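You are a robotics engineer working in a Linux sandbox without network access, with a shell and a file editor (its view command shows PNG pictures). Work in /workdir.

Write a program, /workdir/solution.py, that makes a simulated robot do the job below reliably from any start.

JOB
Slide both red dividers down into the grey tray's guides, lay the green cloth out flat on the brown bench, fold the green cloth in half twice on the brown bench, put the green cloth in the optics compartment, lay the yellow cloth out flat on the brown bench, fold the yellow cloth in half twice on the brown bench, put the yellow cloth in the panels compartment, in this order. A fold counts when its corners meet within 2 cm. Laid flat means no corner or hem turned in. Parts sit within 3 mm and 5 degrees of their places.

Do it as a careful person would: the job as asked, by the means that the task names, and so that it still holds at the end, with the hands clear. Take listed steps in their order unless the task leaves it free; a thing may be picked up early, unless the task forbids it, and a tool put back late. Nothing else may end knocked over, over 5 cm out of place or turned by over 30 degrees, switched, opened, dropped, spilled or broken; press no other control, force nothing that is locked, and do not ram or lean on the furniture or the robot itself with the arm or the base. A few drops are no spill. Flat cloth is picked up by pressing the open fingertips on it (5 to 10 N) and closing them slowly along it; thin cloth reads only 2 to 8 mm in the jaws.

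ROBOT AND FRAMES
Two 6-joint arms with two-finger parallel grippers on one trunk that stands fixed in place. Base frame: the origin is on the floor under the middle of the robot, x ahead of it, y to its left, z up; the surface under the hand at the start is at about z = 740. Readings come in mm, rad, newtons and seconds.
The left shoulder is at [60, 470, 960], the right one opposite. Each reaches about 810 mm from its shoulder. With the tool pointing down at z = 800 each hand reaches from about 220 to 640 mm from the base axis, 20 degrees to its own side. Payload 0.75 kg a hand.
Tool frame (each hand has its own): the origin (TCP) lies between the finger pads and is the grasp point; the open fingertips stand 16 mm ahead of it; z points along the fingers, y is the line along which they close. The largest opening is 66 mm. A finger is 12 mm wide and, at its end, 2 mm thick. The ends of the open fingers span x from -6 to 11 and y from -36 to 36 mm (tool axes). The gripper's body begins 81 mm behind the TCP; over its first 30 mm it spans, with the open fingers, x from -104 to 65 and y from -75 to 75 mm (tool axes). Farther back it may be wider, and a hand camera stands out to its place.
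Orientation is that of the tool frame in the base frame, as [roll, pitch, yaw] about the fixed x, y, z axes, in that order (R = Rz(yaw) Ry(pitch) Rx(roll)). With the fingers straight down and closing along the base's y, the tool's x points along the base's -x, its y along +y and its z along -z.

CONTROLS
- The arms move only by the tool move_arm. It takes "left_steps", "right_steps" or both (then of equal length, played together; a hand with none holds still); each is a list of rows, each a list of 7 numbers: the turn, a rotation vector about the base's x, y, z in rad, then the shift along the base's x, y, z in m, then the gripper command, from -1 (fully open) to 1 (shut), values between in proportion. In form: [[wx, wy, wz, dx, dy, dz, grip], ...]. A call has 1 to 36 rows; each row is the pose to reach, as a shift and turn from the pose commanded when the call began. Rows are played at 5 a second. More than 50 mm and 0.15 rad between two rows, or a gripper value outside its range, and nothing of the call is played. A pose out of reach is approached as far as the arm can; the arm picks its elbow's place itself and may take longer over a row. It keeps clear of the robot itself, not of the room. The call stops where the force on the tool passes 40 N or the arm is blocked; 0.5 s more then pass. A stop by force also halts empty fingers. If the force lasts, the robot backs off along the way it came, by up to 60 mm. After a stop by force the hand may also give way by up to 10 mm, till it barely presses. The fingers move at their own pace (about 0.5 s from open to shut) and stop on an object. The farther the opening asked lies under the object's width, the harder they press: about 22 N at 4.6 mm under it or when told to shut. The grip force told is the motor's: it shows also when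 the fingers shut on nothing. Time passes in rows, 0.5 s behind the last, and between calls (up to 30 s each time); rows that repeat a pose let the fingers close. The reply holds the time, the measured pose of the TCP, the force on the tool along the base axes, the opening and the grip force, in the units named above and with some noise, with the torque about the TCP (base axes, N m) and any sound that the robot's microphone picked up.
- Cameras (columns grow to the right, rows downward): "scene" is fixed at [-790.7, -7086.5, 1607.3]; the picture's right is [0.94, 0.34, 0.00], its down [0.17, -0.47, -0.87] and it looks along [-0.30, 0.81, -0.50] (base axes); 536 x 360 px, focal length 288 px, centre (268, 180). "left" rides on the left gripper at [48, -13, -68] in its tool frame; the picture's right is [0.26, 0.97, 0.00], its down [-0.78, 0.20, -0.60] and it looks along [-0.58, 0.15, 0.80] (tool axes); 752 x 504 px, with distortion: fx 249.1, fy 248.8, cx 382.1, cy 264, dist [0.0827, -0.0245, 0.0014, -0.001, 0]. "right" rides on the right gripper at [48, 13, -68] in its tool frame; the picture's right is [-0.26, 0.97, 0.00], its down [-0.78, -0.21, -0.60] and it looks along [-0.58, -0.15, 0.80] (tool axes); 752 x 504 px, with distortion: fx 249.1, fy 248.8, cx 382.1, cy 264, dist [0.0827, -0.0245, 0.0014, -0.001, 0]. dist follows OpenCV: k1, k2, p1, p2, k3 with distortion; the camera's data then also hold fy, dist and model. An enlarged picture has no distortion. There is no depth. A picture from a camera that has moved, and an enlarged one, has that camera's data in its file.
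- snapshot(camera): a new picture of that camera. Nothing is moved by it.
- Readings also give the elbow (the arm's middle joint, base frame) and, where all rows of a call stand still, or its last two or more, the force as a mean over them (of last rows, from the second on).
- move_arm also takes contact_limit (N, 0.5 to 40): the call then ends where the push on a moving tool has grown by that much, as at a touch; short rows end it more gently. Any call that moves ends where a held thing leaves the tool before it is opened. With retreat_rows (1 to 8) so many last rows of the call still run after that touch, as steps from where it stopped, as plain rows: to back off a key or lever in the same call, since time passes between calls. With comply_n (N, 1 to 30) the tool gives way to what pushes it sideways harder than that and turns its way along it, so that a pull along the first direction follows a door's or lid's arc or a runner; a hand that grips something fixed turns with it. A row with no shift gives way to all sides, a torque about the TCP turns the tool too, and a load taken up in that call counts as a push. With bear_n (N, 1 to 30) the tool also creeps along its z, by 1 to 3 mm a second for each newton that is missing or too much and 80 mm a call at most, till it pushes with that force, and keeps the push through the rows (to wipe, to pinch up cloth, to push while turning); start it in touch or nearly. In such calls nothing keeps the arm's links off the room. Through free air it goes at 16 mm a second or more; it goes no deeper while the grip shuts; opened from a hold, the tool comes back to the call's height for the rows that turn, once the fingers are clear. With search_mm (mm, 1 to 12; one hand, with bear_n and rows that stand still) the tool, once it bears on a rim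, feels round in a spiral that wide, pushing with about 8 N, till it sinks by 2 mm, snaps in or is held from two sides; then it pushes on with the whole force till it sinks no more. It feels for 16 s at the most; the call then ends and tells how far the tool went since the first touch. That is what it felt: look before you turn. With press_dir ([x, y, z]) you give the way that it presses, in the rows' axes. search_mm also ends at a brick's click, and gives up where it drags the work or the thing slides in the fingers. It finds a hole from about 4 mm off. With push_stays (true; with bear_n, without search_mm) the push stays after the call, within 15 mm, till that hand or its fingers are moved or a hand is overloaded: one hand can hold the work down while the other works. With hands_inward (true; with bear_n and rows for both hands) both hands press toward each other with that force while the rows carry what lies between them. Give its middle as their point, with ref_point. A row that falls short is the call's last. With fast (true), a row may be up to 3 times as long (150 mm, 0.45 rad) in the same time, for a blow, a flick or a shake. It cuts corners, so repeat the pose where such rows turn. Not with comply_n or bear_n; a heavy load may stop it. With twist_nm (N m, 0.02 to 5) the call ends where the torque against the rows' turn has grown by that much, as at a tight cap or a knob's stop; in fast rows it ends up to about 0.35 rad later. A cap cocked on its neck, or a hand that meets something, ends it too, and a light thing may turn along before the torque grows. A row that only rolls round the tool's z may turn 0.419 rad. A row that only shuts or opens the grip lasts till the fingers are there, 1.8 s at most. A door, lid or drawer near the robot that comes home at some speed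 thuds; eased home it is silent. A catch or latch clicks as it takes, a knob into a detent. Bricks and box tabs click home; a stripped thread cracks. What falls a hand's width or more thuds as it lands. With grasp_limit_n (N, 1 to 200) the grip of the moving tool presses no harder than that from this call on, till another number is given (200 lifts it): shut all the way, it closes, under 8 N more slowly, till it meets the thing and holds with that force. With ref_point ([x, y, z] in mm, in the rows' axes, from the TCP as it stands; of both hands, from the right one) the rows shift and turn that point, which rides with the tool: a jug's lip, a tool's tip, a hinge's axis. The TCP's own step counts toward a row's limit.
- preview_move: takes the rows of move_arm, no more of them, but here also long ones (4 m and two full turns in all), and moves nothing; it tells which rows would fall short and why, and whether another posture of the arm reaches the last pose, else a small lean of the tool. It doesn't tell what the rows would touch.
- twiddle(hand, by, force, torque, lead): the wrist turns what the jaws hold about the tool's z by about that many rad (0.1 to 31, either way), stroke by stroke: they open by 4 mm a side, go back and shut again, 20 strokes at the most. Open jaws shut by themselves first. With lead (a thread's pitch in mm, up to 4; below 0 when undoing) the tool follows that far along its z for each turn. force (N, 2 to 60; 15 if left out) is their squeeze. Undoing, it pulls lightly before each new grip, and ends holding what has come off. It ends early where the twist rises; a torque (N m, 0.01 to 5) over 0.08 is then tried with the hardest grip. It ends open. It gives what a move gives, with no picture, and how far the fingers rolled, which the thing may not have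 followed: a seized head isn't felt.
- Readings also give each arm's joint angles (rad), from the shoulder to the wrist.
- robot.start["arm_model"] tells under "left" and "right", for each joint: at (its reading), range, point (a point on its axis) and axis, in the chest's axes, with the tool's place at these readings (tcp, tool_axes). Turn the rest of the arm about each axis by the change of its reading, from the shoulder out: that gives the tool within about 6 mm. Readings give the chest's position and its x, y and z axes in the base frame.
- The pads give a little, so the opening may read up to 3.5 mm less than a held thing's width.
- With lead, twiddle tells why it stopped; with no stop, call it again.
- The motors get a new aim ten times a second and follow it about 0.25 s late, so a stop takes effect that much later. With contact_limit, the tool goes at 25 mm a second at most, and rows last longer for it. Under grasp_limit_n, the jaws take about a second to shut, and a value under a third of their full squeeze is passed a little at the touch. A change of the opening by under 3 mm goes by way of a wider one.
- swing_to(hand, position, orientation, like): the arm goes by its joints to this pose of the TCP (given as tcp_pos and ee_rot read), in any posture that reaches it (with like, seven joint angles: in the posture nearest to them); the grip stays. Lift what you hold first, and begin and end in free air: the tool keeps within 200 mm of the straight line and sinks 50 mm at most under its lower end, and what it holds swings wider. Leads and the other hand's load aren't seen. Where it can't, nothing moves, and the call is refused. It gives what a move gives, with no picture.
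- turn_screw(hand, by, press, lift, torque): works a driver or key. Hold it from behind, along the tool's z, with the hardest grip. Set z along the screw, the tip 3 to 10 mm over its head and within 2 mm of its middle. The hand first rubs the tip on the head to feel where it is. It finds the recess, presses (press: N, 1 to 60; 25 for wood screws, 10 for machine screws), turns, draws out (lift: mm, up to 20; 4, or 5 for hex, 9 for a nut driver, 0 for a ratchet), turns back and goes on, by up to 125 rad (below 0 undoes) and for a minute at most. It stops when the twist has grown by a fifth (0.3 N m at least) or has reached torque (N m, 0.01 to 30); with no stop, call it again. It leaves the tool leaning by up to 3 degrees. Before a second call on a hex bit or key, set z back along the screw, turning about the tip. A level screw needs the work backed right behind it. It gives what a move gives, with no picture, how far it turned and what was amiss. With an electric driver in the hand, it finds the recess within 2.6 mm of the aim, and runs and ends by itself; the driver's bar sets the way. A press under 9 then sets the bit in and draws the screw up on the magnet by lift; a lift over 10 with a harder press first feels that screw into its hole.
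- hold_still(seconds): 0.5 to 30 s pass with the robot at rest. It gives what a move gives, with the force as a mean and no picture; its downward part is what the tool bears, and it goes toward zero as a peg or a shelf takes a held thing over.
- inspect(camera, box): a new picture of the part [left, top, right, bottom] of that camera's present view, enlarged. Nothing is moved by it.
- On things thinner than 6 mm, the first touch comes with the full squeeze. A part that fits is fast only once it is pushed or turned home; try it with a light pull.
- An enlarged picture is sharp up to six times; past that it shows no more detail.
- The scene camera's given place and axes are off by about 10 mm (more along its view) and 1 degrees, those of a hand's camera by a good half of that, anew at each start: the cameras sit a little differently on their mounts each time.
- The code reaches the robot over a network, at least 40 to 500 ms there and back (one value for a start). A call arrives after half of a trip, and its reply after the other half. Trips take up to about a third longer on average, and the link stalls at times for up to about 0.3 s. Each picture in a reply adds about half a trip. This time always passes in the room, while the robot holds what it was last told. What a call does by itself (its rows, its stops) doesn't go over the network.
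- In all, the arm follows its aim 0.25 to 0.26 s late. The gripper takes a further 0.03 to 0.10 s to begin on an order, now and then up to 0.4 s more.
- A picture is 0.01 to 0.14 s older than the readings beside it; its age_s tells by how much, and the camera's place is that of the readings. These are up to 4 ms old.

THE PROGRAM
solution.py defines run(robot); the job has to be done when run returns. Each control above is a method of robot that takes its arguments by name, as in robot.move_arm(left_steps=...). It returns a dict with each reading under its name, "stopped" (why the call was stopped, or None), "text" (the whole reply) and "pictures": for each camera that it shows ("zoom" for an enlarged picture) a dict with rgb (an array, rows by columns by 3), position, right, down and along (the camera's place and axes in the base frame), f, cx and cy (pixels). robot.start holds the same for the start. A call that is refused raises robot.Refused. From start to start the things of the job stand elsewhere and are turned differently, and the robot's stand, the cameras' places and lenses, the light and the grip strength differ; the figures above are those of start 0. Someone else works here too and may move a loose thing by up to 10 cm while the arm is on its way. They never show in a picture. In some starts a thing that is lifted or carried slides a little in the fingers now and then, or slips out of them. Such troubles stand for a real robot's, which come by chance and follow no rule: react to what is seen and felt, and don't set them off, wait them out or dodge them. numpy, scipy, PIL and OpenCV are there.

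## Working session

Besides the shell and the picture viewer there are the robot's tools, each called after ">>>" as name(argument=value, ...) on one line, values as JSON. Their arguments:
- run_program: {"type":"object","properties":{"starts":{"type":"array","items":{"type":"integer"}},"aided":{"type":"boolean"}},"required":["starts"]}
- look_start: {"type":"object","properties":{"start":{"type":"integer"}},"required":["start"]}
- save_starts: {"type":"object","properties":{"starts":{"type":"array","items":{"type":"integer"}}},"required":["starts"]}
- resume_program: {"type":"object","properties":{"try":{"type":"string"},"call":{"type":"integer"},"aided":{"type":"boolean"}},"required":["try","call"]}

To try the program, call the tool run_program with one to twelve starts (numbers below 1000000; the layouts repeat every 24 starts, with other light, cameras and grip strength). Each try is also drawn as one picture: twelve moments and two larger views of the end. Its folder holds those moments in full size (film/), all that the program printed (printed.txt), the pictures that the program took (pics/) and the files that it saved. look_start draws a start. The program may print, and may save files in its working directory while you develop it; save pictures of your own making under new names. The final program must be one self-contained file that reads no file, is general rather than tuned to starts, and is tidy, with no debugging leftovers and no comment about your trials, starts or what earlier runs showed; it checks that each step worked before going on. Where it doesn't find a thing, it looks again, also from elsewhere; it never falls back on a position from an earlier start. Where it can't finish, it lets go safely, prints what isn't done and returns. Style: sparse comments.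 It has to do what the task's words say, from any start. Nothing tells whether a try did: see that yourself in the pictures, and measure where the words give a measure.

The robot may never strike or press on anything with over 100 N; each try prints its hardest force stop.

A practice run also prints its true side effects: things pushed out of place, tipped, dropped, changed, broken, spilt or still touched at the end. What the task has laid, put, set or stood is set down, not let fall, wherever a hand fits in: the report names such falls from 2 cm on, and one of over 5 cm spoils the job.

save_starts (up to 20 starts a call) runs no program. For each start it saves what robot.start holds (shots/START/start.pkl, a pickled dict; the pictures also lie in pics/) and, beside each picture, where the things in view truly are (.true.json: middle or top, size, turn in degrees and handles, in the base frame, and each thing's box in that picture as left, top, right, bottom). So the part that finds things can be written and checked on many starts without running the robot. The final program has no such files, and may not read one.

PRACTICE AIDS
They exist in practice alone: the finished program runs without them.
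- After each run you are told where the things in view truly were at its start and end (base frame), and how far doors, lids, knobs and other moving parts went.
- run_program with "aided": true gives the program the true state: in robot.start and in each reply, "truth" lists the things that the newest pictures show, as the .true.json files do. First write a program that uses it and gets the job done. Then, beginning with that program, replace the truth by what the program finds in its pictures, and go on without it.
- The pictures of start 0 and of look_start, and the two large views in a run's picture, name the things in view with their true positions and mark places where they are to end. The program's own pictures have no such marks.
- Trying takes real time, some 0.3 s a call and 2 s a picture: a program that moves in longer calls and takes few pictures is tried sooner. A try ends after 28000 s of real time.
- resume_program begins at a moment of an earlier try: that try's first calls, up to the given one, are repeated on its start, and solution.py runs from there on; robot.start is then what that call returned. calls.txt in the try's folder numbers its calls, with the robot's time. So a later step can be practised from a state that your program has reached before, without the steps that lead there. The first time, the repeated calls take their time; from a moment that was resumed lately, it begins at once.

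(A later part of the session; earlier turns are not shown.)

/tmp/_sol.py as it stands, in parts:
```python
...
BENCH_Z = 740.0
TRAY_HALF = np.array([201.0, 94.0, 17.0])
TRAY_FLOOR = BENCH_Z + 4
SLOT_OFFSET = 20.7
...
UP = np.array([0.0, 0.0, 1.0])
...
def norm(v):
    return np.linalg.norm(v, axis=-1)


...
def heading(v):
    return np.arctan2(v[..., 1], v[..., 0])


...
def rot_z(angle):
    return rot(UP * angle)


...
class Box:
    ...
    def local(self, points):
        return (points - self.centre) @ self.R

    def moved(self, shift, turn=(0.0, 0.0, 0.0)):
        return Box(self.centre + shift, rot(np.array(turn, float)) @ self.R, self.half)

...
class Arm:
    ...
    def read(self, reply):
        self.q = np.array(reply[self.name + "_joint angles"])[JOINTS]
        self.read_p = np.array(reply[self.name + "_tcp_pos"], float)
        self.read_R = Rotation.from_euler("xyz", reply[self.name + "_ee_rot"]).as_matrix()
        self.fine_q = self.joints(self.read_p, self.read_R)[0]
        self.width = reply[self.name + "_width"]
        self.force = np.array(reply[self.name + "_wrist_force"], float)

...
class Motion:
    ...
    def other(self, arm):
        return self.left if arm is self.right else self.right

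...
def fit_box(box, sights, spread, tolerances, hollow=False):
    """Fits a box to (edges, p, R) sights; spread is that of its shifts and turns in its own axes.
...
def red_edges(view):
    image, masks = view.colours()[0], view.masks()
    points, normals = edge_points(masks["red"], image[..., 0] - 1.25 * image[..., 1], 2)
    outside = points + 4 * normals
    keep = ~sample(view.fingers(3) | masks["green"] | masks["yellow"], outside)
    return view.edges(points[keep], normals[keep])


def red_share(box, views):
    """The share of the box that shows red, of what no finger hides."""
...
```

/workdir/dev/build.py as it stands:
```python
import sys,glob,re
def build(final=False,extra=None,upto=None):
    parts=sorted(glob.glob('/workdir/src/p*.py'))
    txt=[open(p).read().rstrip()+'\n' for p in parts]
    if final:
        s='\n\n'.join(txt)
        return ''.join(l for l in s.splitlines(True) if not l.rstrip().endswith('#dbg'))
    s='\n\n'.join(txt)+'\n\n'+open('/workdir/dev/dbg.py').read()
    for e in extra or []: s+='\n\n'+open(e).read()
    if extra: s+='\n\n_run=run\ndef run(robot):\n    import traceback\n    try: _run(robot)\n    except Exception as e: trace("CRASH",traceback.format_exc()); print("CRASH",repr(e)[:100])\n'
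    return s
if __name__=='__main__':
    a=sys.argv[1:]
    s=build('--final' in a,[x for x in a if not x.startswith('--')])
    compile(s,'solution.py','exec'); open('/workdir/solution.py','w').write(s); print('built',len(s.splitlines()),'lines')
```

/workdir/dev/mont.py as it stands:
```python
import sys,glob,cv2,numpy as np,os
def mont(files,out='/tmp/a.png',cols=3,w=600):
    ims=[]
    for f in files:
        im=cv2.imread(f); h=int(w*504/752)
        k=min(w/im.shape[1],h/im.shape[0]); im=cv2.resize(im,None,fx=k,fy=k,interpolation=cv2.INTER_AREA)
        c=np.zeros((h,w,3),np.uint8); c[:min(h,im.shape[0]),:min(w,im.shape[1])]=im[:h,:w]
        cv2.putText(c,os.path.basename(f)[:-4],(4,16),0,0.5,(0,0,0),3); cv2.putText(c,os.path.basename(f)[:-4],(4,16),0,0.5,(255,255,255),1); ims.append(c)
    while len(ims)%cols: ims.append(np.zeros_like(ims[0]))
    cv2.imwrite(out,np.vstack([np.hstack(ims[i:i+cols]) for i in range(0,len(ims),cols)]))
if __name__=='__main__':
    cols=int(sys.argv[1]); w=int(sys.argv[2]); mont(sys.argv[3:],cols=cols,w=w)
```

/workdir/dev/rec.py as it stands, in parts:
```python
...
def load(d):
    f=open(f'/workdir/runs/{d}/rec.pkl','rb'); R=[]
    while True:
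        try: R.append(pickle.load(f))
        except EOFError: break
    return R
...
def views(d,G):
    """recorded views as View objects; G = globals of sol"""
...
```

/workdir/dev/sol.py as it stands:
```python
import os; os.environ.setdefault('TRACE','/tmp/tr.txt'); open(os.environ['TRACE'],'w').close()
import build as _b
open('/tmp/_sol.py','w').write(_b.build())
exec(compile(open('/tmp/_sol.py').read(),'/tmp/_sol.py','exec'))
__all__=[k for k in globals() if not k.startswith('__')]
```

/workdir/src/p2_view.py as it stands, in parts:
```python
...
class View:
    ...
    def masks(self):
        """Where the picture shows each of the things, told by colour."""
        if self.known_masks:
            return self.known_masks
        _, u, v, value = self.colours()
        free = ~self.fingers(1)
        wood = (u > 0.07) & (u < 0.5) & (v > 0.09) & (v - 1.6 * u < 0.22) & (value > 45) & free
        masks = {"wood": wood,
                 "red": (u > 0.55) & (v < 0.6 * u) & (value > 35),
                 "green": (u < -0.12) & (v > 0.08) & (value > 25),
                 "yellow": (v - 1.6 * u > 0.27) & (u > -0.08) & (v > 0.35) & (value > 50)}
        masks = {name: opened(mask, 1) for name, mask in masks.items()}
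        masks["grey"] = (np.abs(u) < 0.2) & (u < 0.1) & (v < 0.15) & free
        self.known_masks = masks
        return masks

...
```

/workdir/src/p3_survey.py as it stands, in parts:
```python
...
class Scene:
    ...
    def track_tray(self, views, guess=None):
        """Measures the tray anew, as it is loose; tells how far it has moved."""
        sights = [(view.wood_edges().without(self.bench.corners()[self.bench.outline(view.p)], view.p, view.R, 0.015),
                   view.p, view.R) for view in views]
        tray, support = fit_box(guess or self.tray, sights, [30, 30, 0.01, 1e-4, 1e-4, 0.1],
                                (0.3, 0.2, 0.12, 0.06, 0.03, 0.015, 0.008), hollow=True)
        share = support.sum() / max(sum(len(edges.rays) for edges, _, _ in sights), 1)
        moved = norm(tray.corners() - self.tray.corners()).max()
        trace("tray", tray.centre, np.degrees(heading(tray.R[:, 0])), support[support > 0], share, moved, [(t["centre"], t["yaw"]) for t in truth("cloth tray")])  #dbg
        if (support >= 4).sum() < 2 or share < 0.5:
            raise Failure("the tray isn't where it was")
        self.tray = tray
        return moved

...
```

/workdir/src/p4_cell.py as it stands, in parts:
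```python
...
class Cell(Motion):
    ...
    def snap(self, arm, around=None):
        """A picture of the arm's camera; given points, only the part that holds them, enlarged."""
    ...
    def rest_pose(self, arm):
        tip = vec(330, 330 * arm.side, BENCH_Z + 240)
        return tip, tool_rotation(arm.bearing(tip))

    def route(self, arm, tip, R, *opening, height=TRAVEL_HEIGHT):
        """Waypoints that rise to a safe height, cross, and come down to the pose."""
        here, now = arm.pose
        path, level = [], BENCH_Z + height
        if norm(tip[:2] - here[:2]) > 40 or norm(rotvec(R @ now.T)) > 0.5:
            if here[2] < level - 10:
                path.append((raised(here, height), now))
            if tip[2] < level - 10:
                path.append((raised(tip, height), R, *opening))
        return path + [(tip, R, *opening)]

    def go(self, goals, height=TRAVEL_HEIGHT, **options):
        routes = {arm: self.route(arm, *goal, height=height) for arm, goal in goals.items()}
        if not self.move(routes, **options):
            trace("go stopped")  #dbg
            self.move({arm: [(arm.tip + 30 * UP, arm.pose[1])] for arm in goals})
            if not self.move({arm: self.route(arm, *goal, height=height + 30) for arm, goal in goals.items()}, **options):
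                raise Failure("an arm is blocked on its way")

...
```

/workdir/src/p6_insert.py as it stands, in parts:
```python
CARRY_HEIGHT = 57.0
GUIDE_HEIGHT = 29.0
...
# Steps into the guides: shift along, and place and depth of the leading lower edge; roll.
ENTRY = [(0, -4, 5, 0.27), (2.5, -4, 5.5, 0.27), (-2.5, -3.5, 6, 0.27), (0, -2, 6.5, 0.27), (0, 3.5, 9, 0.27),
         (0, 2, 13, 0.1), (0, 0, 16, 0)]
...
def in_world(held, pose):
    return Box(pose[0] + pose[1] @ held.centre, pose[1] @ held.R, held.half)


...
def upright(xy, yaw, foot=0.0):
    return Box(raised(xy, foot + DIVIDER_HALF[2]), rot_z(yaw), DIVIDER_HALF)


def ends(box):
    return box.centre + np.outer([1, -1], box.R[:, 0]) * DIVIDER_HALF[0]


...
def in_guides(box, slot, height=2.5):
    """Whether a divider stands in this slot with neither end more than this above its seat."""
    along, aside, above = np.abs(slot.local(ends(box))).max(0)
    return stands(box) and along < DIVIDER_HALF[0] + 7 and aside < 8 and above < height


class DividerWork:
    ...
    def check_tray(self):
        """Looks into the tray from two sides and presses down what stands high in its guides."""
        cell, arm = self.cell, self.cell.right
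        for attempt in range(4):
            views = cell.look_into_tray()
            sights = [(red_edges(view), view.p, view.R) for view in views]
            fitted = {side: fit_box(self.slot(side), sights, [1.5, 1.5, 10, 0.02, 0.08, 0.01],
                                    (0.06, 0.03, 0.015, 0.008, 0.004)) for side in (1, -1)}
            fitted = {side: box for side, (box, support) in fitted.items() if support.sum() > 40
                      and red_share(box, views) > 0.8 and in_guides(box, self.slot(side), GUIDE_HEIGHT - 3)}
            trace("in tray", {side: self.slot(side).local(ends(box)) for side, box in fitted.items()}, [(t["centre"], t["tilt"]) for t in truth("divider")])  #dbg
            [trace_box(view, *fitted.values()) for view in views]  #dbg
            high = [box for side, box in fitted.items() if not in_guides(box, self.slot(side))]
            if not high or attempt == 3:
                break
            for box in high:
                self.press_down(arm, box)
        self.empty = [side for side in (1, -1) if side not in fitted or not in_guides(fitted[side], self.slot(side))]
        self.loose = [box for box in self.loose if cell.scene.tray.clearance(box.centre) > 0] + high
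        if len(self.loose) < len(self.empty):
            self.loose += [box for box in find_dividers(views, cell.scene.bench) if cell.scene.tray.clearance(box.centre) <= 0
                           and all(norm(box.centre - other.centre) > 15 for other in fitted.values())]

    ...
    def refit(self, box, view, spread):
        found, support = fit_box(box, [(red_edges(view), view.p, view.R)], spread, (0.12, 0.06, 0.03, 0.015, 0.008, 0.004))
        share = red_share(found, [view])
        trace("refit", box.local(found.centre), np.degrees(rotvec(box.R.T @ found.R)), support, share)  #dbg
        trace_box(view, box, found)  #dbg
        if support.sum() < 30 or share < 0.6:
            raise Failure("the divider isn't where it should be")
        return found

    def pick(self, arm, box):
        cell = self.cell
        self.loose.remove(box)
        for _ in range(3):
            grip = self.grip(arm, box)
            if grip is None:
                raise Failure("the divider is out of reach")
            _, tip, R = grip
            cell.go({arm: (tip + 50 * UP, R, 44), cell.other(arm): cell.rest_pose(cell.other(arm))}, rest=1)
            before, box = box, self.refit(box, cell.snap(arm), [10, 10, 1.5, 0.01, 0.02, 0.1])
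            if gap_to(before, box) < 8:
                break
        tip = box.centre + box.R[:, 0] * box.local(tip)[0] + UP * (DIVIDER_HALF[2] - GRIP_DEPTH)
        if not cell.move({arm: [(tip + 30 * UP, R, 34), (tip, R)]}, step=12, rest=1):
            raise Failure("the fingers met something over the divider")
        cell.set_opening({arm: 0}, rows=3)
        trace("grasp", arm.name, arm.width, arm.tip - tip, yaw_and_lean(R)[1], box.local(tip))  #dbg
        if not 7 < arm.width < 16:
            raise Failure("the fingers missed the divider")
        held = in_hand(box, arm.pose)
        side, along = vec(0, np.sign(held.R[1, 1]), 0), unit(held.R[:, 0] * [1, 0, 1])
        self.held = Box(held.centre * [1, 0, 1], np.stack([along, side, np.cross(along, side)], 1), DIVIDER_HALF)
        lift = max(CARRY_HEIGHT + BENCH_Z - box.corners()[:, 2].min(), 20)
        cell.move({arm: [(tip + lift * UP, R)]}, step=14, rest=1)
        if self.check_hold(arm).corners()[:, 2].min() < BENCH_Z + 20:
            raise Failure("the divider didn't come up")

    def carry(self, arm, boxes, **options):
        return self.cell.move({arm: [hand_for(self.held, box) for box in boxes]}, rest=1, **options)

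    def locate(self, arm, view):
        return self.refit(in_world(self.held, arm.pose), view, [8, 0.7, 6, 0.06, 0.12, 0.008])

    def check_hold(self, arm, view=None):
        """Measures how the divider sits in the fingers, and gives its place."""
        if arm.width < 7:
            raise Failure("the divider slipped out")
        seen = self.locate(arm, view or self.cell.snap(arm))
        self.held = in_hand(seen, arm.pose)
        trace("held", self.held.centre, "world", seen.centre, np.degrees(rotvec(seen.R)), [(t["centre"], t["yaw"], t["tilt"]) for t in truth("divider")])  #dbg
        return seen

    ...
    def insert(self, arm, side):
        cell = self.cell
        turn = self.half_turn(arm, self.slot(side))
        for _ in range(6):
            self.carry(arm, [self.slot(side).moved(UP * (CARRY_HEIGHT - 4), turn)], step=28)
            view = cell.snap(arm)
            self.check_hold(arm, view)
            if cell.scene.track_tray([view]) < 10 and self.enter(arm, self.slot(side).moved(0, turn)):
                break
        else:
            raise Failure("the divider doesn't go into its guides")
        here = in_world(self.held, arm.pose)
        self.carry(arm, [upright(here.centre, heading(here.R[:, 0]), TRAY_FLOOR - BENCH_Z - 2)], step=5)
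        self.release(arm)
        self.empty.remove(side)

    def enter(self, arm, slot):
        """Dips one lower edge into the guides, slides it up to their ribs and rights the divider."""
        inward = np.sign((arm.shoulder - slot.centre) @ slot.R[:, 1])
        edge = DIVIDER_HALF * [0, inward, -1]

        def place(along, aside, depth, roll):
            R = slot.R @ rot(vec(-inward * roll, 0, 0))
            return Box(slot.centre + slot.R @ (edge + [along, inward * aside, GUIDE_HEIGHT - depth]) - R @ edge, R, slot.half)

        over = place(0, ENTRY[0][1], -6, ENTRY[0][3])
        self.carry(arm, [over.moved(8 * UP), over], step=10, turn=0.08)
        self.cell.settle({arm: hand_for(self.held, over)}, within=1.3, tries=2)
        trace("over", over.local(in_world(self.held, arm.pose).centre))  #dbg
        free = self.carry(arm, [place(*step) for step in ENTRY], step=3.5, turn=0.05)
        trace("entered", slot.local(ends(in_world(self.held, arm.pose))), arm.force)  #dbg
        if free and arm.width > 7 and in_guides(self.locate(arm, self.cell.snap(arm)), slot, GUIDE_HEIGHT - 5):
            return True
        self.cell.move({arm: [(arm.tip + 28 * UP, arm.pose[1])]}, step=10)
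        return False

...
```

```bash
cd /workdir && grep -B9 "FAIL" runs/016_start2/out.txt | cut -c1-260; sed -n 56,62p runs/016_start2/calls.txt | cut -c1-300; cd dev; python - <<'EOF'
from rec import *
R=load('016_start2')
for r in R:
    if r[0]=='reply' and 80<r[1]['time_s']<96: print(r[1]['text'][:900].replace('\n',' | '),'\n')
EOF
```

```text
[77s c49 r65] refit [-1.85  0.27 -0.54] [ 0.63  0.57 -0.93] [42  3 70  0 20 54] 0.64
[77s c49 r65] held [-40.99  -0.27  15.11] world [579.76  40.31 815.19] [ -1.21   0.11 171.45] [([498.0, -210.0, 766.0], -90.0, 0), ([568.0, 41.0, 817.0], 172.0, 0)]
[81s c51 r68] refit [ 0.18 -0.05 -0.06] [ 0.03 -0.05  0.05] [45  3 52  0 20 62] 0.61
[81s c51 r68] held [-40.8   -0.22  15.08] world [301.74  20.64 823.96] [ 0.42  0.68 89.81] [([498.0, -210.0, 766.0], -90.0, 0), ([290.0, 23.0, 825.0], 90.0, 1)]
[88s c56 r73] refit [ 1.27 -0.78  0.57] [-0.43 -0.19  0.82] [120   5  67  12   0  15] 1.0
[91s c57 r75] TEXT right hand out of reach, approached as far as the arm can: row 10 (row 10: the arm would meet the other arm; short by 12.0 mm and 0.035 rad)
[91s c58 r76] refit [-0.37  0.22 -0.85] [ 0.23  0.57 -0.15] [ 6  2 97  4 44  4] 1.0
[93s c59 r77] TEXT right hand out of reach, approached as far as the arm can: row 1 (row 1: the arm would meet the other arm; short by 12.0 mm and 0.017 rad)
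[95s c60 r78] grasp right 0.0 [ 24.19 -23.96  95.66] [0. 0.] [-41.13  -0.     0.  ]
[95s c60 r78] FAIL the fingers missed the divider
56 87.9 s snapshot
57 91.4 s move_arm
58 91.5 s snapshot
59 93.1 s move_arm
60 94.6 s move_arm
61 95.8 s move_arm
62 98.6 s move_arm
time_s: 80.9 | left_tcp_pos: [290.6, 74.4, 834.5] | left_ee_rot: [-3.14, 0.409, 1.527] | left_wrist_force: [2.2, -2.7, -1.5] | left_torque: [0.04, -0.01, 0.06] | left_width: 11.3 | left_grasp_force: 28.9 | left_joint angles: [0.932, 0.386, 0.0, 1.904, 0.475, 0.581, -1.047] | left_elbow: [160.0, 335.0, 1215.9] | right_tcp_pos: [320.6, -332.9, 997.7] | right_ee_rot: [3.115, -0.059, -2.698] | right_wrist_force: [1.4, 0.7, 0.4] | right_torque: [0.01, 0.0, 0.03] | right_width: 50.4 | right_grasp_force: 0.0 | right_joint angles: [0.466, -0.15, 0.0, 1.951, 0.028, 1.4, 0.016] | right_elbow: [72.1, -464.1, 1265.9] | left joints allow a turn about the tool's z of: [1.92, -4.014] | chest position: [0.0, 0.2, 959.9] | chest axes: [[1.0, 0.0, 0.0], [0.0, 1.0, 0.0], [0.0, 0.0, 1.0]] | head pan, tilt: [-0.082, 0.955] 

time_s: 82.9 | left_tcp_pos: [287.6, 75.5, 785.9] | left_ee_rot: [3.134, 0.413, 1.524] | left_wrist_force: [0.8, -0.9, 0.4] | left_torque: [0.08, 0.07, -0.03] | left_width: 11.3 | left_grasp_force: 29.3 | left_joint angles: [0.939, 0.492, 0.0, 1.939, 0.604, 0.449, -1.192] | left_elbow: [175.0, 313.0, 1196.0] | right_tcp_pos: [320.4, -332.9, 997.7] | right_ee_rot: [3.115, -0.059, -2.698] | right_wrist_force: [1.8, -0.1, 0.0] | right_torque: [0.02, -0.01, 0.05] | right_width: 50.4 | right_grasp_force: 0.0 | right_joint angles: [0.466, -0.15, 0.0, 1.953, 0.028, 1.4, 0.016] | right_elbow: [72.1, -464.1, 1265.9] | left joints allow a turn about the tool's z of: [1.745, -4.189] | chest position: [0.0, 0.2, 959.9] |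 chest axes: [[1.0, 0.0, 0.0], [0.0, 1.0, 0.0], [0.0, 0.0, 1.0]] | head pan, tilt: [-0.082, 0.955] 

time_s: 84.6 | left_tcp_pos: [288.2, 73.4, 772.8] | left_ee_rot: [3.122, 0.416, 1.524] | left_wrist_force: [-0.9, 1.6, 2.7] | left_torque: [-0.2, 0.04, -0.02] | left_width: 11.3 | left_grasp_force: 28.9 | left_joint angles: [0.946, 0.527, 0.0, 1.939, 0.635, 0.408, -1.223] | left_elbow: [178.0, 306.0, 1189.0] | right_tcp_pos: [320.3, -333.1, 997.3] | right_ee_rot: [3.115, -0.059, -2.698] | right_wrist_force: [1.2, 0.1, 0.0] | right_torque: [-0.01, 0.01, 0.04] | right_width: 50.4 | right_grasp_force: 0.1 | right_joint angles: [0.466, -0.15, 0.0, 1.953, 0.028, 1.4, 0.016] | right_elbow: [72.1, -464.1, 1265.9] | left joints allow a turn about the tool's z of: [1.745, -4.189] | chest position: [0.0, 0.2, 959.9] | chest axes: [[1.0, 0.0, 0.0], [0.0, 1.0, 0.0], [0.0, 0.0, 1.0]] | head pan, tilt: [-0.082, 0.955] 

time_s: 85.9 | left_tcp_pos: [289.0, 72.9, 771.3] | left_ee_rot: [3.121, 0.412, 1.518] | left_wrist_force: [0.3, -0.6, 0.6] | left_mean force: [-0.82, 1.21, 1.06] | left_torque: [0.0, 0.03, 0.0] | left_width: 28.6 | left_grasp_force: 0.1 | left_joint angles: [0.946, 0.532, 0.0, 1.934, 0.628, 0.41, -1.222] | left_elbow: [179.0, 304.9, 1188.0] | right_tcp_pos: [320.2, -333.1, 997.3] | right_ee_rot: [3.115, -0.059, -2.698] | right_wrist_force: [0.8, 0.0, 0.7] | right_mean force: [0.94, 0.61, -0.14] | right_torque: [0.0, -0.02, 0.04] | right_width: 50.4 | right_grasp_force: 0.0 | right_joint angles: [0.466, -0.152, 0.0, 1.953, 0.028, 1.4, 0.016] | right_elbow: [72.1, -464.1, 1265.9] | left joints allow a turn about the tool's z of: [1.745, -4.189] | chest position: [0.0, 0.2, 959.9] | chest axes: [[1.0, 0.0, 0.0], [0.0, 1.0, 0.0], [0.0, 0.0, 1.0]] | head pan, tilt: [-0.082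, 0.955] 

time_s: 87.8 | left_tcp_pos: [288.1, 74.4, 842.4] | left_ee_rot: [3.126, 0.398, 1.522] | left_wrist_force: [0.7, 0.1, -2.2] | left_torque: [0.0, -0.01, -0.01] | left_width: 50.2 | left_grasp_force: 0.1 | left_joint angles: [0.948, 0.363, 0.0, 1.908, 0.424, 0.586, -0.991] | left_elbow: [155.0, 338.1, 1219.0] | right_tcp_pos: [320.1, -333.1, 997.3] | right_ee_rot: [3.115, -0.059, -2.698] | right_wrist_force: [1.2, 0.3, 0.6] | right_torque: [0.01, -0.06, 0.02] | right_width: 50.4 | right_grasp_force: 0.0 | right_joint angles: [0.466, -0.152, 0.0, 1.953, 0.028, 1.4, 0.017] | right_elbow: [72.1, -464.1, 1265.9] | left joints allow a turn about the tool's z of: [2.094, -4.014] | chest position: [0.0, 0.2, 959.9] | chest axes: [[1.0, 0.0, 0.0], [0.0, 1.0, 0.0], [0.0, 0.0, 1.0]] | head pan, tilt: [-0.082, 0.955] 

time_s: 91.4 | left_tcp_pos: [277.8, 71.8, 861.3] | left_ee_rot: [3.13, 0.384, 1.489] | left_wrist_force: [-6.2, 3.7, -2.5] | left_torque: [-0.52, -0.77, -0.08] | left_width: 50.2 | left_grasp_force: 0.2 | left_joint angles: [0.97, 0.323, 0.0, 1.888, 0.382, 0.654, -0.953] | left_elbow: [145.8, 345.1, 1226.2] | right_tcp_pos: [318.6, -54.5, 873.3] | right_ee_rot: [3.096, -0.047, -1.7] | right_wrist_force: [4.3, -7.4, 1.4] | right_torque: [0.64, 0.78, -0.4] | right_width: 44.4 | right_grasp_force: 0.0 | right_joint angles: [1.005, 0.602, 0.0, 1.311, 0.023, 1.29, -0.443] | right_elbow: [177.0, -284.9, 1172.9] | right hand out of reach, approached as far as the arm can: row 10 (row 10: the arm would meet the other arm; short by 12.0 mm and 0.035 rad) | left joints allow a turn about the tool's z of: [2.094, -4.014] | right joints allow a turn about the tool's z of: [3.491, -2.443] | chest position: [0.0, 0.2, 959.9] | chest axes: [[ 

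time_s: 93.1 | left_tcp_pos: [277.7, 71.4, 861.9] | left_ee_rot: [3.129, 0.385, 1.489] | left_wrist_force: [-5.5, 3.7, -2.2] | left_torque: [-0.49, -0.82, -0.02] | left_width: 50.2 | left_grasp_force: 0.1 | left_joint angles: [0.97, 0.321, 0.0, 1.888, 0.382, 0.656, -0.951] | left_elbow: [145.0, 345.1, 1226.1] | right_tcp_pos: [318.9, -52.7, 873.2] | right_ee_rot: [3.096, -0.04, -1.697] | right_wrist_force: [6.1, -5.3, 1.8] | right_torque: [0.58, 0.81, -0.42] | right_width: 42.5 | right_grasp_force: 0.0 | right_joint angles: [1.005, 0.606, 0.0, 1.307, 0.024, 1.286, -0.447] | right_elbow: [178.2, -284.9, 1173.0] | right hand out of reach, approached as far as the arm can: row 1 (row 1: the arm would meet the other arm; short by 12.0 mm and 0.017 rad) | right joints allow a turn about the tool's z of: [3.491, -2.443] | chest position: [0.0, 0.2, 959.9] | chest axes: [[1.0, 0.0, 0.0], [0.0, 1.0, 0.0], [0.0, 0.0, 1.0]] | head pan, ti 

time_s: 94.6 | left_tcp_pos: [277.7, 71.3, 862.2] | left_ee_rot: [3.129, 0.387, 1.489] | left_wrist_force: [-4.9, 3.8, -3.1] | left_mean force: [-5.88, 3.31, -3.54] | left_torque: [-0.48, -0.78, -0.08] | left_width: 50.2 | left_grasp_force: 0.1 | left_joint angles: [0.97, 0.321, 0.0, 1.888, 0.382, 0.656, -0.951] | left_elbow: [145.0, 345.1, 1226.1] | right_tcp_pos: [318.8, -52.4, 873.2] | right_ee_rot: [3.096, -0.038, -1.697] | right_wrist_force: [5.7, -3.6, 2.6] | right_mean force: [5.47, -4.89, 2.66] | right_torque: [0.63, 0.83, -0.43] | right_width: 0.0 | right_grasp_force: 19.5 | right_joint angles: [1.005, 0.606, 0.0, 1.307, 0.026, 1.285, -0.447] | right_elbow: [178.2, -284.9, 1173.0] | right joints allow a turn about the tool's z of: [3.491, -2.443] | chest position: [0.0, 0.2, 959.9] | chest axes: [[1.0, 0.0, 0.0], [0.0, 1.0, 0.0], [0.0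, 0.0, 1.0]] | head pan, tilt: [-0.082, 0.955] 

time_s: 95.8 | left_tcp_pos: [277.6, 71.2, 862.4] | left_ee_rot: [3.129, 0.387, 1.489] | left_wrist_force: [-5.7, 3.2, -3.8] | left_mean force: [-6.13, 3.1, -3.89] | left_torque: [-0.43, -0.82, -0.07] | left_width: 50.2 | left_grasp_force: 0.1 | left_joint angles: [0.972, 0.319, 0.0, 1.888, 0.382, 0.656, -0.953] | left_elbow: [145.0, 345.1, 1226.1] | right_tcp_pos: [318.7, -52.2, 873.2] | right_ee_rot: [3.095, -0.038, -1.697] | right_wrist_force: [5.9, -4.1, 3.1] | right_mean force: [6.18, -4.34, 2.86] | right_torque: [0.64, 0.87, -0.47] | right_width: 28.1 | right_grasp_force: 0.0 | right_joint angles: [1.005, 0.606, 0.0, 1.307, 0.026, 1.285, -0.447] | right_elbow: [178.0, -284.0, 1172.9] | right joints allow a turn about the tool's z of: [3.491, -2.443] | chest position: [0.0, 0.2, 959.9] | chest axes: [[1.0, 0.0, 0.0], [0.0, 1.0, 0.0], [0.0, 0.0, 1.0]] | head pan, tilt: [-0.082, 0.955] 
```

```bash
cd /workdir && ls runs/016_start4/*.jpg runs/016_start3/*.jpg | tr '\n' ' '; python dev/mont.py 3 660 runs/016_start3/d_0039_box.jpg runs/016_start4/d_0061_box.jpg runs/016_start4/pics/0*5[89]_right.png runs/016_start4/pics/06[01]_right.png runs/016_start1/d_0065_box.jpg runs/016_start14/d_0061_box.jpg
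```

```text
runs/016_start3/d_0029_box.jpg runs/016_start3/d_0033_box.jpg runs/016_start3/d_0035_box.jpg runs/016_start3/d_0039_box.jpg runs/016_start3/d_0042_box.jpg runs/016_start3/d_0046_box.jpg runs/016_start3/d_0049_box.jpg runs/016_start3/d_0054_box.jpg runs/016_start3/d_0057_box.jpg runs/016_start3/d_0061_box.jpg runs/016_start3/d_0064_box.jpg runs/016_start3/d_0068_box.jpg runs/016_start3/d_0071_box.jpg runs/016_start3/d_0075_box.jpg runs/016_start3/d_0079_box.jpg runs/016_start3/d_0084_box.jpg runs/016_start3/d_0099_box.jpg runs/016_start3/d_0103_box.jpg runs/016_start3/d_0105_box.jpg runs/016_start3/d_0109_box.jpg runs/016_start3/d_0114_box.jpg runs/016_start3/d_0118_box.jpg runs/016_start3/d_0120_box.jpg runs/016_start3/d_0125_box.jpg runs/016_start3/d_0132_box.jpg runs/016_start4/d_0029_box.jpg runs/016_start4/d_0033_box.jpg runs/016_start4/d_0035_box.jpg runs/016_start4/d_0040_box.jpg runs/016_start4/d_0045_box.jpg runs/016_start4/d_0049_box.jpg runs/016_start4/d_0051_box.jpg runs/016_start4/d_0054_box.jpg runs/016_start4/d_0061_box.jpg runs/016_start4/d_0078_box.jpg [ WARN:0@0.016] global loadsave.cpp:275 findDecoder imread_('runs/016_start4/pics/0*5[89]_right.png'): can't open/read file: check file path/integrity
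Traceback (most recent call last):
  File "/workdir/dev/mont.py", line 12, in <module>
    cols=int(sys.argv[1]); w=int(sys.argv[2]); mont(sys.argv[3:],cols=cols,w=w)
                                               ~~~~^^^^^^^^^^^^^^^^^^^^^^^^^^^^
  File "/workdir/dev/mont.py", line 6, in mont
    k=min(w/im.shape[1],h/im.shape[0]); im=cv2.resize(im,None,fx=k,fy=k,interpolation=cv2.INTER_AREA)
            ^^^^^^^^
AttributeError: 'NoneType' object has no attribute 'shape'
```

```bash
cd /workdir && ls runs/016_start4/pics | tail -14 | tr '\n' ' '; python dev/mont.py 3 660 runs/016_start3/d_0039_box.jpg runs/016_start4/d_0061_box.jpg $(ls runs/016_start4/pics/*.png | sort | awk -F/ '{split($NF,a,"_"); if (a[1]+0==59) print}') runs/016_start4/d_0078_box.jpg runs/016_start1/d_0065_box.jpg runs/016_start14/d_0061_box.jpg
```

```text
087_left.json 087_left.png 089_right.json 089_right.png 091_left.json 091_left.png 092_right.json 092_right.png 095_right.json 095_right.png 097_right.json 097_right.png 100_right.json 100_right.png 
```

View /tmp/a.png

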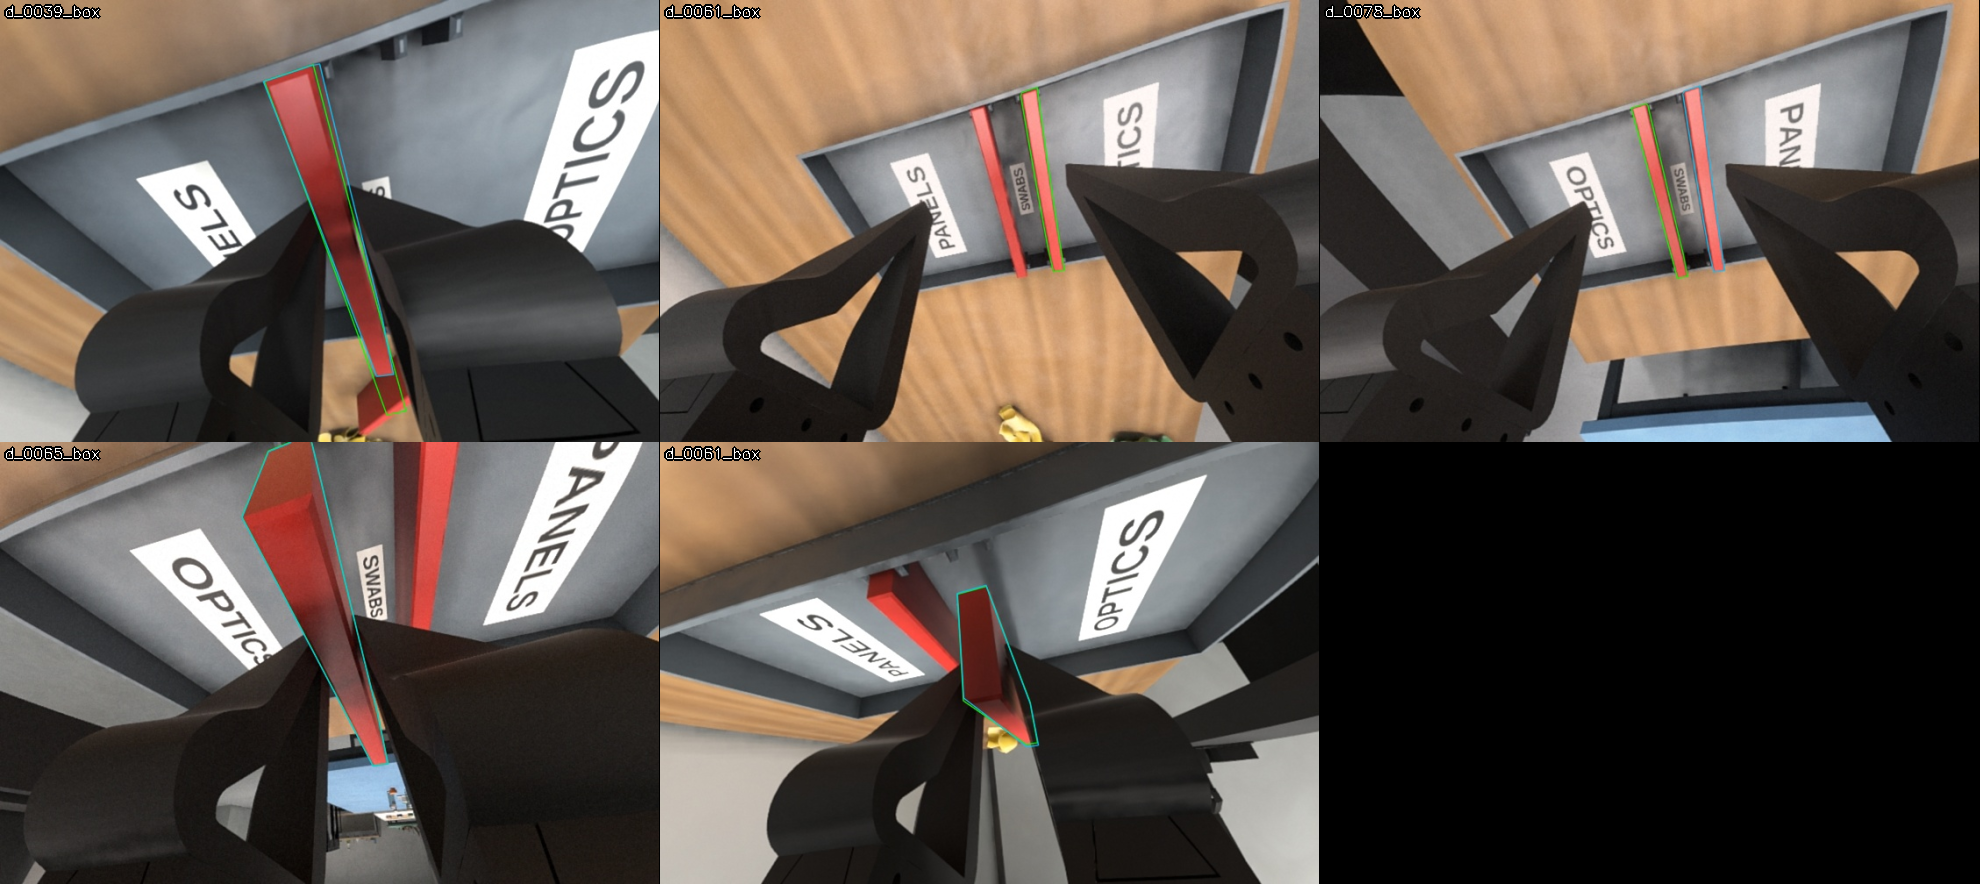

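```bash
cd /workdir/dev && cat > t10.py <<'EOF'
from sol import *
import rec
for run,ids in (('016_start4',(59,61)),('016_start0',(62,64)),('016_start2',(95,97)),('016_start14',(96,98))):
    V=[v for v in rec.views(run,globals()) if v.id in ids]
    import re
    line=[l for l in open(f'/workdir/runs/{run}/out.txt') if f' c{ids[1]} ' in l and '] tray' in l][0]
    nums=[float(x) for x in re.findall(r'-?\d+\.?\d*',line.split('tray')[1])[:4]]
    tray=Box(nums[:3],rot_z(np.radians(nums[3])),TRAY_HALF)
    sights=[(red_edges(v),v.p,v.R) for v in V]
    for side in (1,-1):
        slot=upright(tray.centre + side * SLOT_OFFSET * tray.R[:, 0], heading(tray.R[:, 1]), TRAY_FLOOR - BENCH_Z)
        for tol in [(0.06, 0.03, 0.015, 0.008, 0.004),(0.03, 0.015, 0.008, 0.004)]:
            box,sup=fit_box(slot,sights,[1.5, 1.5, 10, 0.02, 0.08, 0.01],tol)
            print(run,side,slot.local(ends(box)).ravel(),sup,round(red_share(box,V),2))
EOF
python t10.py
```

```text
016_start4 1 [ 89.69  -1.77  -0.47 -89.31  -1.6   -1.65] [46  3 89 11  0  1 83  7 48  1  3 11] 0.68
016_start4 1 [ 89.69  -1.77  -0.47 -89.31  -1.6   -1.65] [46  3 89 11  0  1 83  7 48  1  3 11] 0.68
016_start4 -1 [ 89.68   0.67  -0.37 -89.31   1.03  -2.03] [69 11  4 78  0  0 88  1  7 69 11  4] 0.81
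016_start4 -1 [ 89.68   0.67  -0.37 -89.31   1.03  -2.03] [69 11  4 78  0  0 88  1  7 69 11  4] 0.81
016_start0 1 [ 89.94  -1.86  -0.27 -89.05  -1.85  -0.91] [101   8  90   2   3  11 110   4   0   8   9   1] 1.0
016_start0 1 [ 89.95  -1.86  -0.27 -89.05  -1.85  -0.91] [101   8  90   2   3  11 110   4   0   8   9   1] 1.0
016_start0 -1 [ 89.91   1.46  -0.53 -89.09   0.74  -0.73] [  0   2   9 108  11   5  91  12   4 102   1   8] 1.0
016_start0 -1 [ 89.91   1.46  -0.53 -89.09   0.74  -0.73] [  0   2   9 108  11   5  91  12   4 102   1   8] 1.0
016_start2 1 [ 89.66  -2.31  -0.56 -89.34  -2.15  -1.39] [ 94   7  75   0   4  12 103   4  89  12   7   1] 0.98
016_start2 1 [ 89.66  -2.31  -0.56 -89.34  -2.15  -1.39] [ 94   7  75   0   4  12 103   4  89  12   7   1] 0.98
016_start2 -1 [ 89.8    1.08  -0.28 -89.2    1.37  -1.69] [ 88   1   7 101  11   5  86  12   4  97   0   8] 1.0
016_start2 -1 [ 89.8    1.08  -0.28 -89.2    1.37  -1.69] [ 88   1   7 101  11   5  86  12   4  97   0   8] 1.0
016_start14 1 [ 89.23  -1.46  -0.02 -89.76  -1.65  -2.08] [ 6  1 91 64  4 12 99  4 85 12  7  1] 1.0
016_start14 1 [ 89.16  -1.45   0.07 -89.82  -1.66  -2.17] [ 6  1 91 64  4 12 99  4 85 12  7  1] 1.0
016_start14 -1 [ 85.21  -9.8   -2.31 -93.38  -4.01   8.27] [83  0  1 80 12  4 80  0  0 81  1  6] 1.0
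016_start14 -1 [ 87.68  -7.73  -7.67 -88.48  -6.12  24.04] [61  0  0 52  1  4 52  9  0 32  0  0] 1.0
```

```bash
cd /workdir && python - <<'EOF'
s=open('src/p2_view.py').read()
s=s.replace('''"red": (u > 0.55) & (v < 0.6 * u) & (value > 35),''','''"red": (u > 0.36) & (v < np.minimum(0.6 * u, u - 0.25)) & (value > 35),''')
open('src/p2_view.py','w').write(s)
s=open('src/p3_survey.py').read()
s=s.replace("if (support >= 4).sum() < 2 or share < 0.5:","if (support >= 4).sum() < (1 if moved < 3 else 2) or share < 0.5:")
open('src/p3_survey.py','w').write(s)
s=open('src/p6_insert.py').read()
s=s.replace("share < 0.6:","share < 0.45:").replace("red_share(box, views) > 0.8 and in_guides","red_share(box, views) > 0.65 and in_guides")
s=s.replace('''            cell.go({arm: (tip + 50 * UP, R, 44), cell.other(arm): cell.rest_pose(cell.other(arm))}, rest=1)''','''            cell.park(cell.other(arm))
            cell.go({arm: (tip + 50 * UP, R, 44)}, rest=1)''')
s=s.replace('''        for _ in range(6):
            self.carry(arm, [self.slot(side).moved(UP * (CARRY_HEIGHT - 4), turn)], step=28)
            view = cell.snap(arm)
            self.check_hold(arm, view)
            if cell.scene.track_tray([view]) < 10 and self.enter(arm, self.slot(side).moved(0, turn)):
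                break
''','''        shifts = [0, 3, -3, 0, 5.5, -5.5]
        for _ in range(8):
            self.carry(arm, [self.slot(side).moved(UP * (CARRY_HEIGHT - 4), turn)], step=28)
            view = cell.snap(arm)
            self.check_hold(arm, view)
            if cell.scene.track_tray([view]) < 10 and shifts \\
                    and self.enter(arm, self.slot(side).moved(shifts.pop(0) * self.slot(side).R[:, 0], turn)):
                break
''')
s=s.replace('''        if free and arm.width > 7 and in_guides(self.locate(arm, self.cell.snap(arm)), slot, GUIDE_HEIGHT - 5):''','''        if free and arm.width > 7 and in_guides(in_world(self.held, arm.pose), slot, GUIDE_HEIGHT - 8):''')
s=s.replace('''    def locate(self, arm, view):
        return self.refit(in_world(self.held, arm.pose), view, [8, 0.7, 6, 0.06, 0.12, 0.008])

''','').replace("seen = self.locate(arm, view or self.cell.snap(arm))","seen = self.refit(in_world(self.held, arm.pose), view or self.cell.snap(arm), [8, 0.7, 6, 0.06, 0.12, 0.008])")
s=s.replace("ENTRY = [(0, -4, 5, 0.27), (2.5, -4, 5.5, 0.27), (-2.5, -3.5, 6, 0.27)","ENTRY = [(0, -4, 5, 0.27), (3.5, -4, 5.5, 0.27), (-3.5, -3.5, 6, 0.27)")
open('src/p6_insert.py','w').write(s)
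s=open('src/p4_cell.py').read()
s=s.replace('''    def route(self''','''    def park(self, arm):
        if norm(arm.tip - self.rest_pose(arm)[0]) > 30:
            self.go({arm: self.rest_pose(arm)})

    def route(self''')
open('src/p4_cell.py','w').write(s)
EOF
cd dev; python t10.py | awk 'NR%2==1'; ls /workdir/runs/00[2-9]* | head -60; cat x1.py x2.py
```

```text
016_start4 1 [ 90.01  -1.82  -1.02 -88.99  -1.53  -1.08] [102   4  89  11   8   2  94   8  49   2   4  12] 1.0
016_start4 -1 [ 89.8    0.66  -0.56 -89.2    0.94  -1.77] [ 65  10   4  95   1   8  88   2   7 101  11   4] 1.0
016_start0 1 [ 89.94  -1.91  -0.23 -89.06  -1.91  -0.97] [101   8  90   1   3  11 110   5   3  12   9   2] 1.0
016_start0 -1 [ 89.93   1.48  -0.56 -89.06   0.78  -0.77] [  0   2   9 109  11   5  91  12   5 102   1   9] 1.0
016_start2 1 [ 89.67  -2.27  -0.5  -89.32  -2.15  -1.43] [ 93   7  71   1   4  12 104   5  89  13   8   1] 1.0
016_start2 -1 [ 89.82   1.07  -0.22 -89.17   1.38  -1.66] [ 87   1   8 101  12   4  85  13   4  96   0   8] 1.0
016_start14 1 [ 89.21  -1.47  -0.03 -89.78  -1.65  -2.08] [  6   2  90  64   4  12 100   4  86  12   6   2] 1.0
016_start14 -1 [ 85.13  -9.77  -2.37 -93.41  -4.05   9.16] [83  0  1 81 13  4 80  0  0 78  1  7] 1.0
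/workdir/runs/002_start1:
pics

/workdir/runs/004_start0:
calls.txt
film
film.png
log.pkl
pics
printed.txt
solution.py

/workdir/runs/005_start0:
calls.txt
film
film.png
log.pkl
pics
printed.txt
solution.py
v_00_s.png
v_01_z.png
v_02_s.png
v_03_s.png
v_04_s.png
v_05_side.png
v_06_s.png

/workdir/runs/006_start0:
calls.txt
film
film.png
log.pkl
pics
printed.txt
solution.py
v_00_s.png
v_01_s.png
v_02_s.png
v_03_s.png
v_04_s.png
v_05_s.png

/workdir/runs/006_start13:
calls.txt
film
film.png
log.pkl
pics
printed.txt
solution.py
v_00_s.png
v_01_s.png
v_02_s.png
v_03_s.png
v_04_s.png
v_05_s.png

/workdir/runs/006_start3:
calls.txt
def run(robot):
    c=Cell(robot); views=c.survey()
    for n in ('divider','brown bench','cloth tray'):
        trace([(t.get('centre',t.get('top')),t['yaw']) for t in robot.start['truth'] if t['name']==n])
    t=_tm.time(); ds=find_dividers([views[i] for i in (0,1,8,9,14,15,16,17)],c.scene.bench); trace('time',_tm.time()-t)
    for a in c.arms: trace(a.name,np.degrees(a.errors[:10]),a.errors[10:13],np.degrees(a.errors[13:15]))
    T=c.scene.tray; r=c.right
    c.go({c.left:c.rest_pose(c.left)})
    for yaw,off in ((1.57,[0,40,0]),(-1.57,[0,-40,0]),(0.,[-30,-60,0])):
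        goal=(raised(T.centre+off,70),tool_rotation(yaw))
        c.go({r:goal}); trace('miss',r.tip-goal[0]); c.snap(r)
    b=c.scene.bench
    for arm,pts in ((c.right,[(T.centre[0]-120,T.centre[1]-150),(T.centre[0]+180,T.centre[1]-150)]),(c.left,[(470,b.centre[1]+520)])):
        for xy in pts:
            p=raised(xy,12); R=arm.reaching(p,arm.bearing(p))
            if R is None: continue
            c.go({arm:(p,R,0)}); e1=arm.tip-p
            c.settle({arm:(p,R)},within=0.5); e2=arm.tip-p
            c.move({arm:[(p-[0,0,25],R)]},contact_limit=4,step=5); trace('touch',arm.name,xy,e1,e2,arm.tip-p+[0,0,12],arm.force)
        c.go({arm:c.rest_pose(arm)})
GAIN=8
def run(robot):
    global GAIN, DEAD_BAND
    c=Cell(robot); r=c.right
    D=DEAD_BAND
    for GAIN,k in ((3,1.0),(3,0.85),(1.5,0.9),(5,0.75)):
      DEAD_BAND=D*k; E=[]
      rng=np.random.default_rng(1)
      for k2 in range(6):
        yaw=1.57
        p=raised(vec(500+rng.uniform(-50,50),-350+rng.uniform(-150,150)),rng.uniform(70,90)); R=tool_rotation(yaw)
        c.go({r:(p,R)},height=130,rest=1)
        e=[r.tip-p]
        for i in range(3):
            c.move({r:[(p,R)]},rest=1); e.append(r.tip-p)
        for i in range(3):
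            p=p-5*UP; c.move({r:[(p,R)]},rest=1); e.append(r.tip-p)
        E.append(e)
      trace(GAIN,k,'\n',np.round(np.sqrt((np.array(E)**2).mean(0)),1).T)
```

```bash
cd /workdir && ls runs/006_start*/v_* runs/005_start0/v_* | wc -l; python dev/mont.py 4 500 runs/006_start0/v_0[0-5]* runs/006_start13/v_0[0-5]* runs/005_start0/v_0[1256]*; cat runs/006_start0/printed.txt | cut -c1-250 | head -40
```

```text
31
2 [[414. 370. 741.]
 [377. 331. 744.]
 [416. 279. 756.]
 [491. 452. 741.]]
go t=3.9 real=2 left p=[416.  292.9 815.3] w=45.9 F=[0.3, -0.4, 2.3] gf=0.1 stop=None
go t=3.9 real=2 right p=[ 329.3 -249.3 1003.2] w=65.9 F=[2.1, 2.0, 1.7] gf=0.0 stop=None
go t=5.0 real=5 left p=[417.3 295.5 776. ] w=45.9 F=[-0.1, 0.8, 1.0] gf=0.0 stop=None
go t=6.7 real=7 left p=[418.4 296.1 759.4] w=46.2 F=[-1.1, -0.4, 3.3] gf=0.2 stop=stopped in row 3 (left hand): the force on the tool changed by as much as was asked; the commanded pose now lies on the row's line, as far along as the tool got
rows t=10.3 real=17 left p=[420.6 294.4 758.2] w=1.9 F=[-1.8, 0.6, 7.9] gf=22.0 stop=None
go t=12.3 real=24 left p=[414.5 297.7 886.4] w=1.9 F=[-0.2, 0.2, -0.4] gf=22.5 stop=None
go t=15.1 real=30 left p=[ 420.9  151.6 1147.3] w=1.5 F=[-3.0, 3.3, -6.7] gf=22.2 stop=None
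go t=15.1 real=30 right p=[381.1 -60.7 993.1] w=65.9 F=[-1.2, -2.0, -1.1] gf=0.2 stop=None
{'name': 'green cloth', 'centre': [403.0, 181.0, 960.0], 'corners': [[352.0, 160.0, 896.0], [424.0, 129.0, 923.0], [442.0, 239.0, 887.0], [362.0, 208.0, 858.0]], 'top_z': 1139.0, 'own_corners': [[392.0, 172.0, 789.0], [424.0, 129.0, 923.0], [437.0, 1
go t=18.7 real=42 left p=[ 418.4  149.9 1139.7] w=1.5 F=[0.2, -0.9, -4.3] gf=22.4 stop=None
{'name': 'green cloth', 'centre': [396.0, 172.0, 962.0], 'corners': [[382.0, 228.0, 876.0], [361.0, 131.0, 898.0], [439.0, 135.0, 928.0], [409.0, 242.0, 889.0]], 'top_z': 1141.0, 'own_corners': [[394.0, 158.0, 791.0], [439.0, 135.0, 928.0], [436.0, 1
go t=24.8 real=62 left p=[358.6  70.6 787.4] w=1.5 F=[-1.8, 2.9, 1.0] gf=21.8 stop=None
go t=24.8 real=62 right p=[ 329.9 -245.  1001.8] w=65.9 F=[1.9, 0.4, -0.4] gf=0.1 stop=None
go t=27.8 real=70 right p=[ 387.8  -71.3 1054.2] w=65.9 F=[-2.9, -3.5, -1.0] gf=0.1 stop=None
{'name': 'green cloth', 'centre': [324.0, 223.0, 750.0], 'corners': [[329.0, 391.0, 751.0], [330.0, 78.0, 776.0], [382.0, 77.0, 775.0], [369.0, 361.0, 750.0]], 'top_z': 794.0, 'own_corners': [[329.0, 391.0, 751.0], [346.0, 217.0, 741.0], [382.0, 77.0
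```

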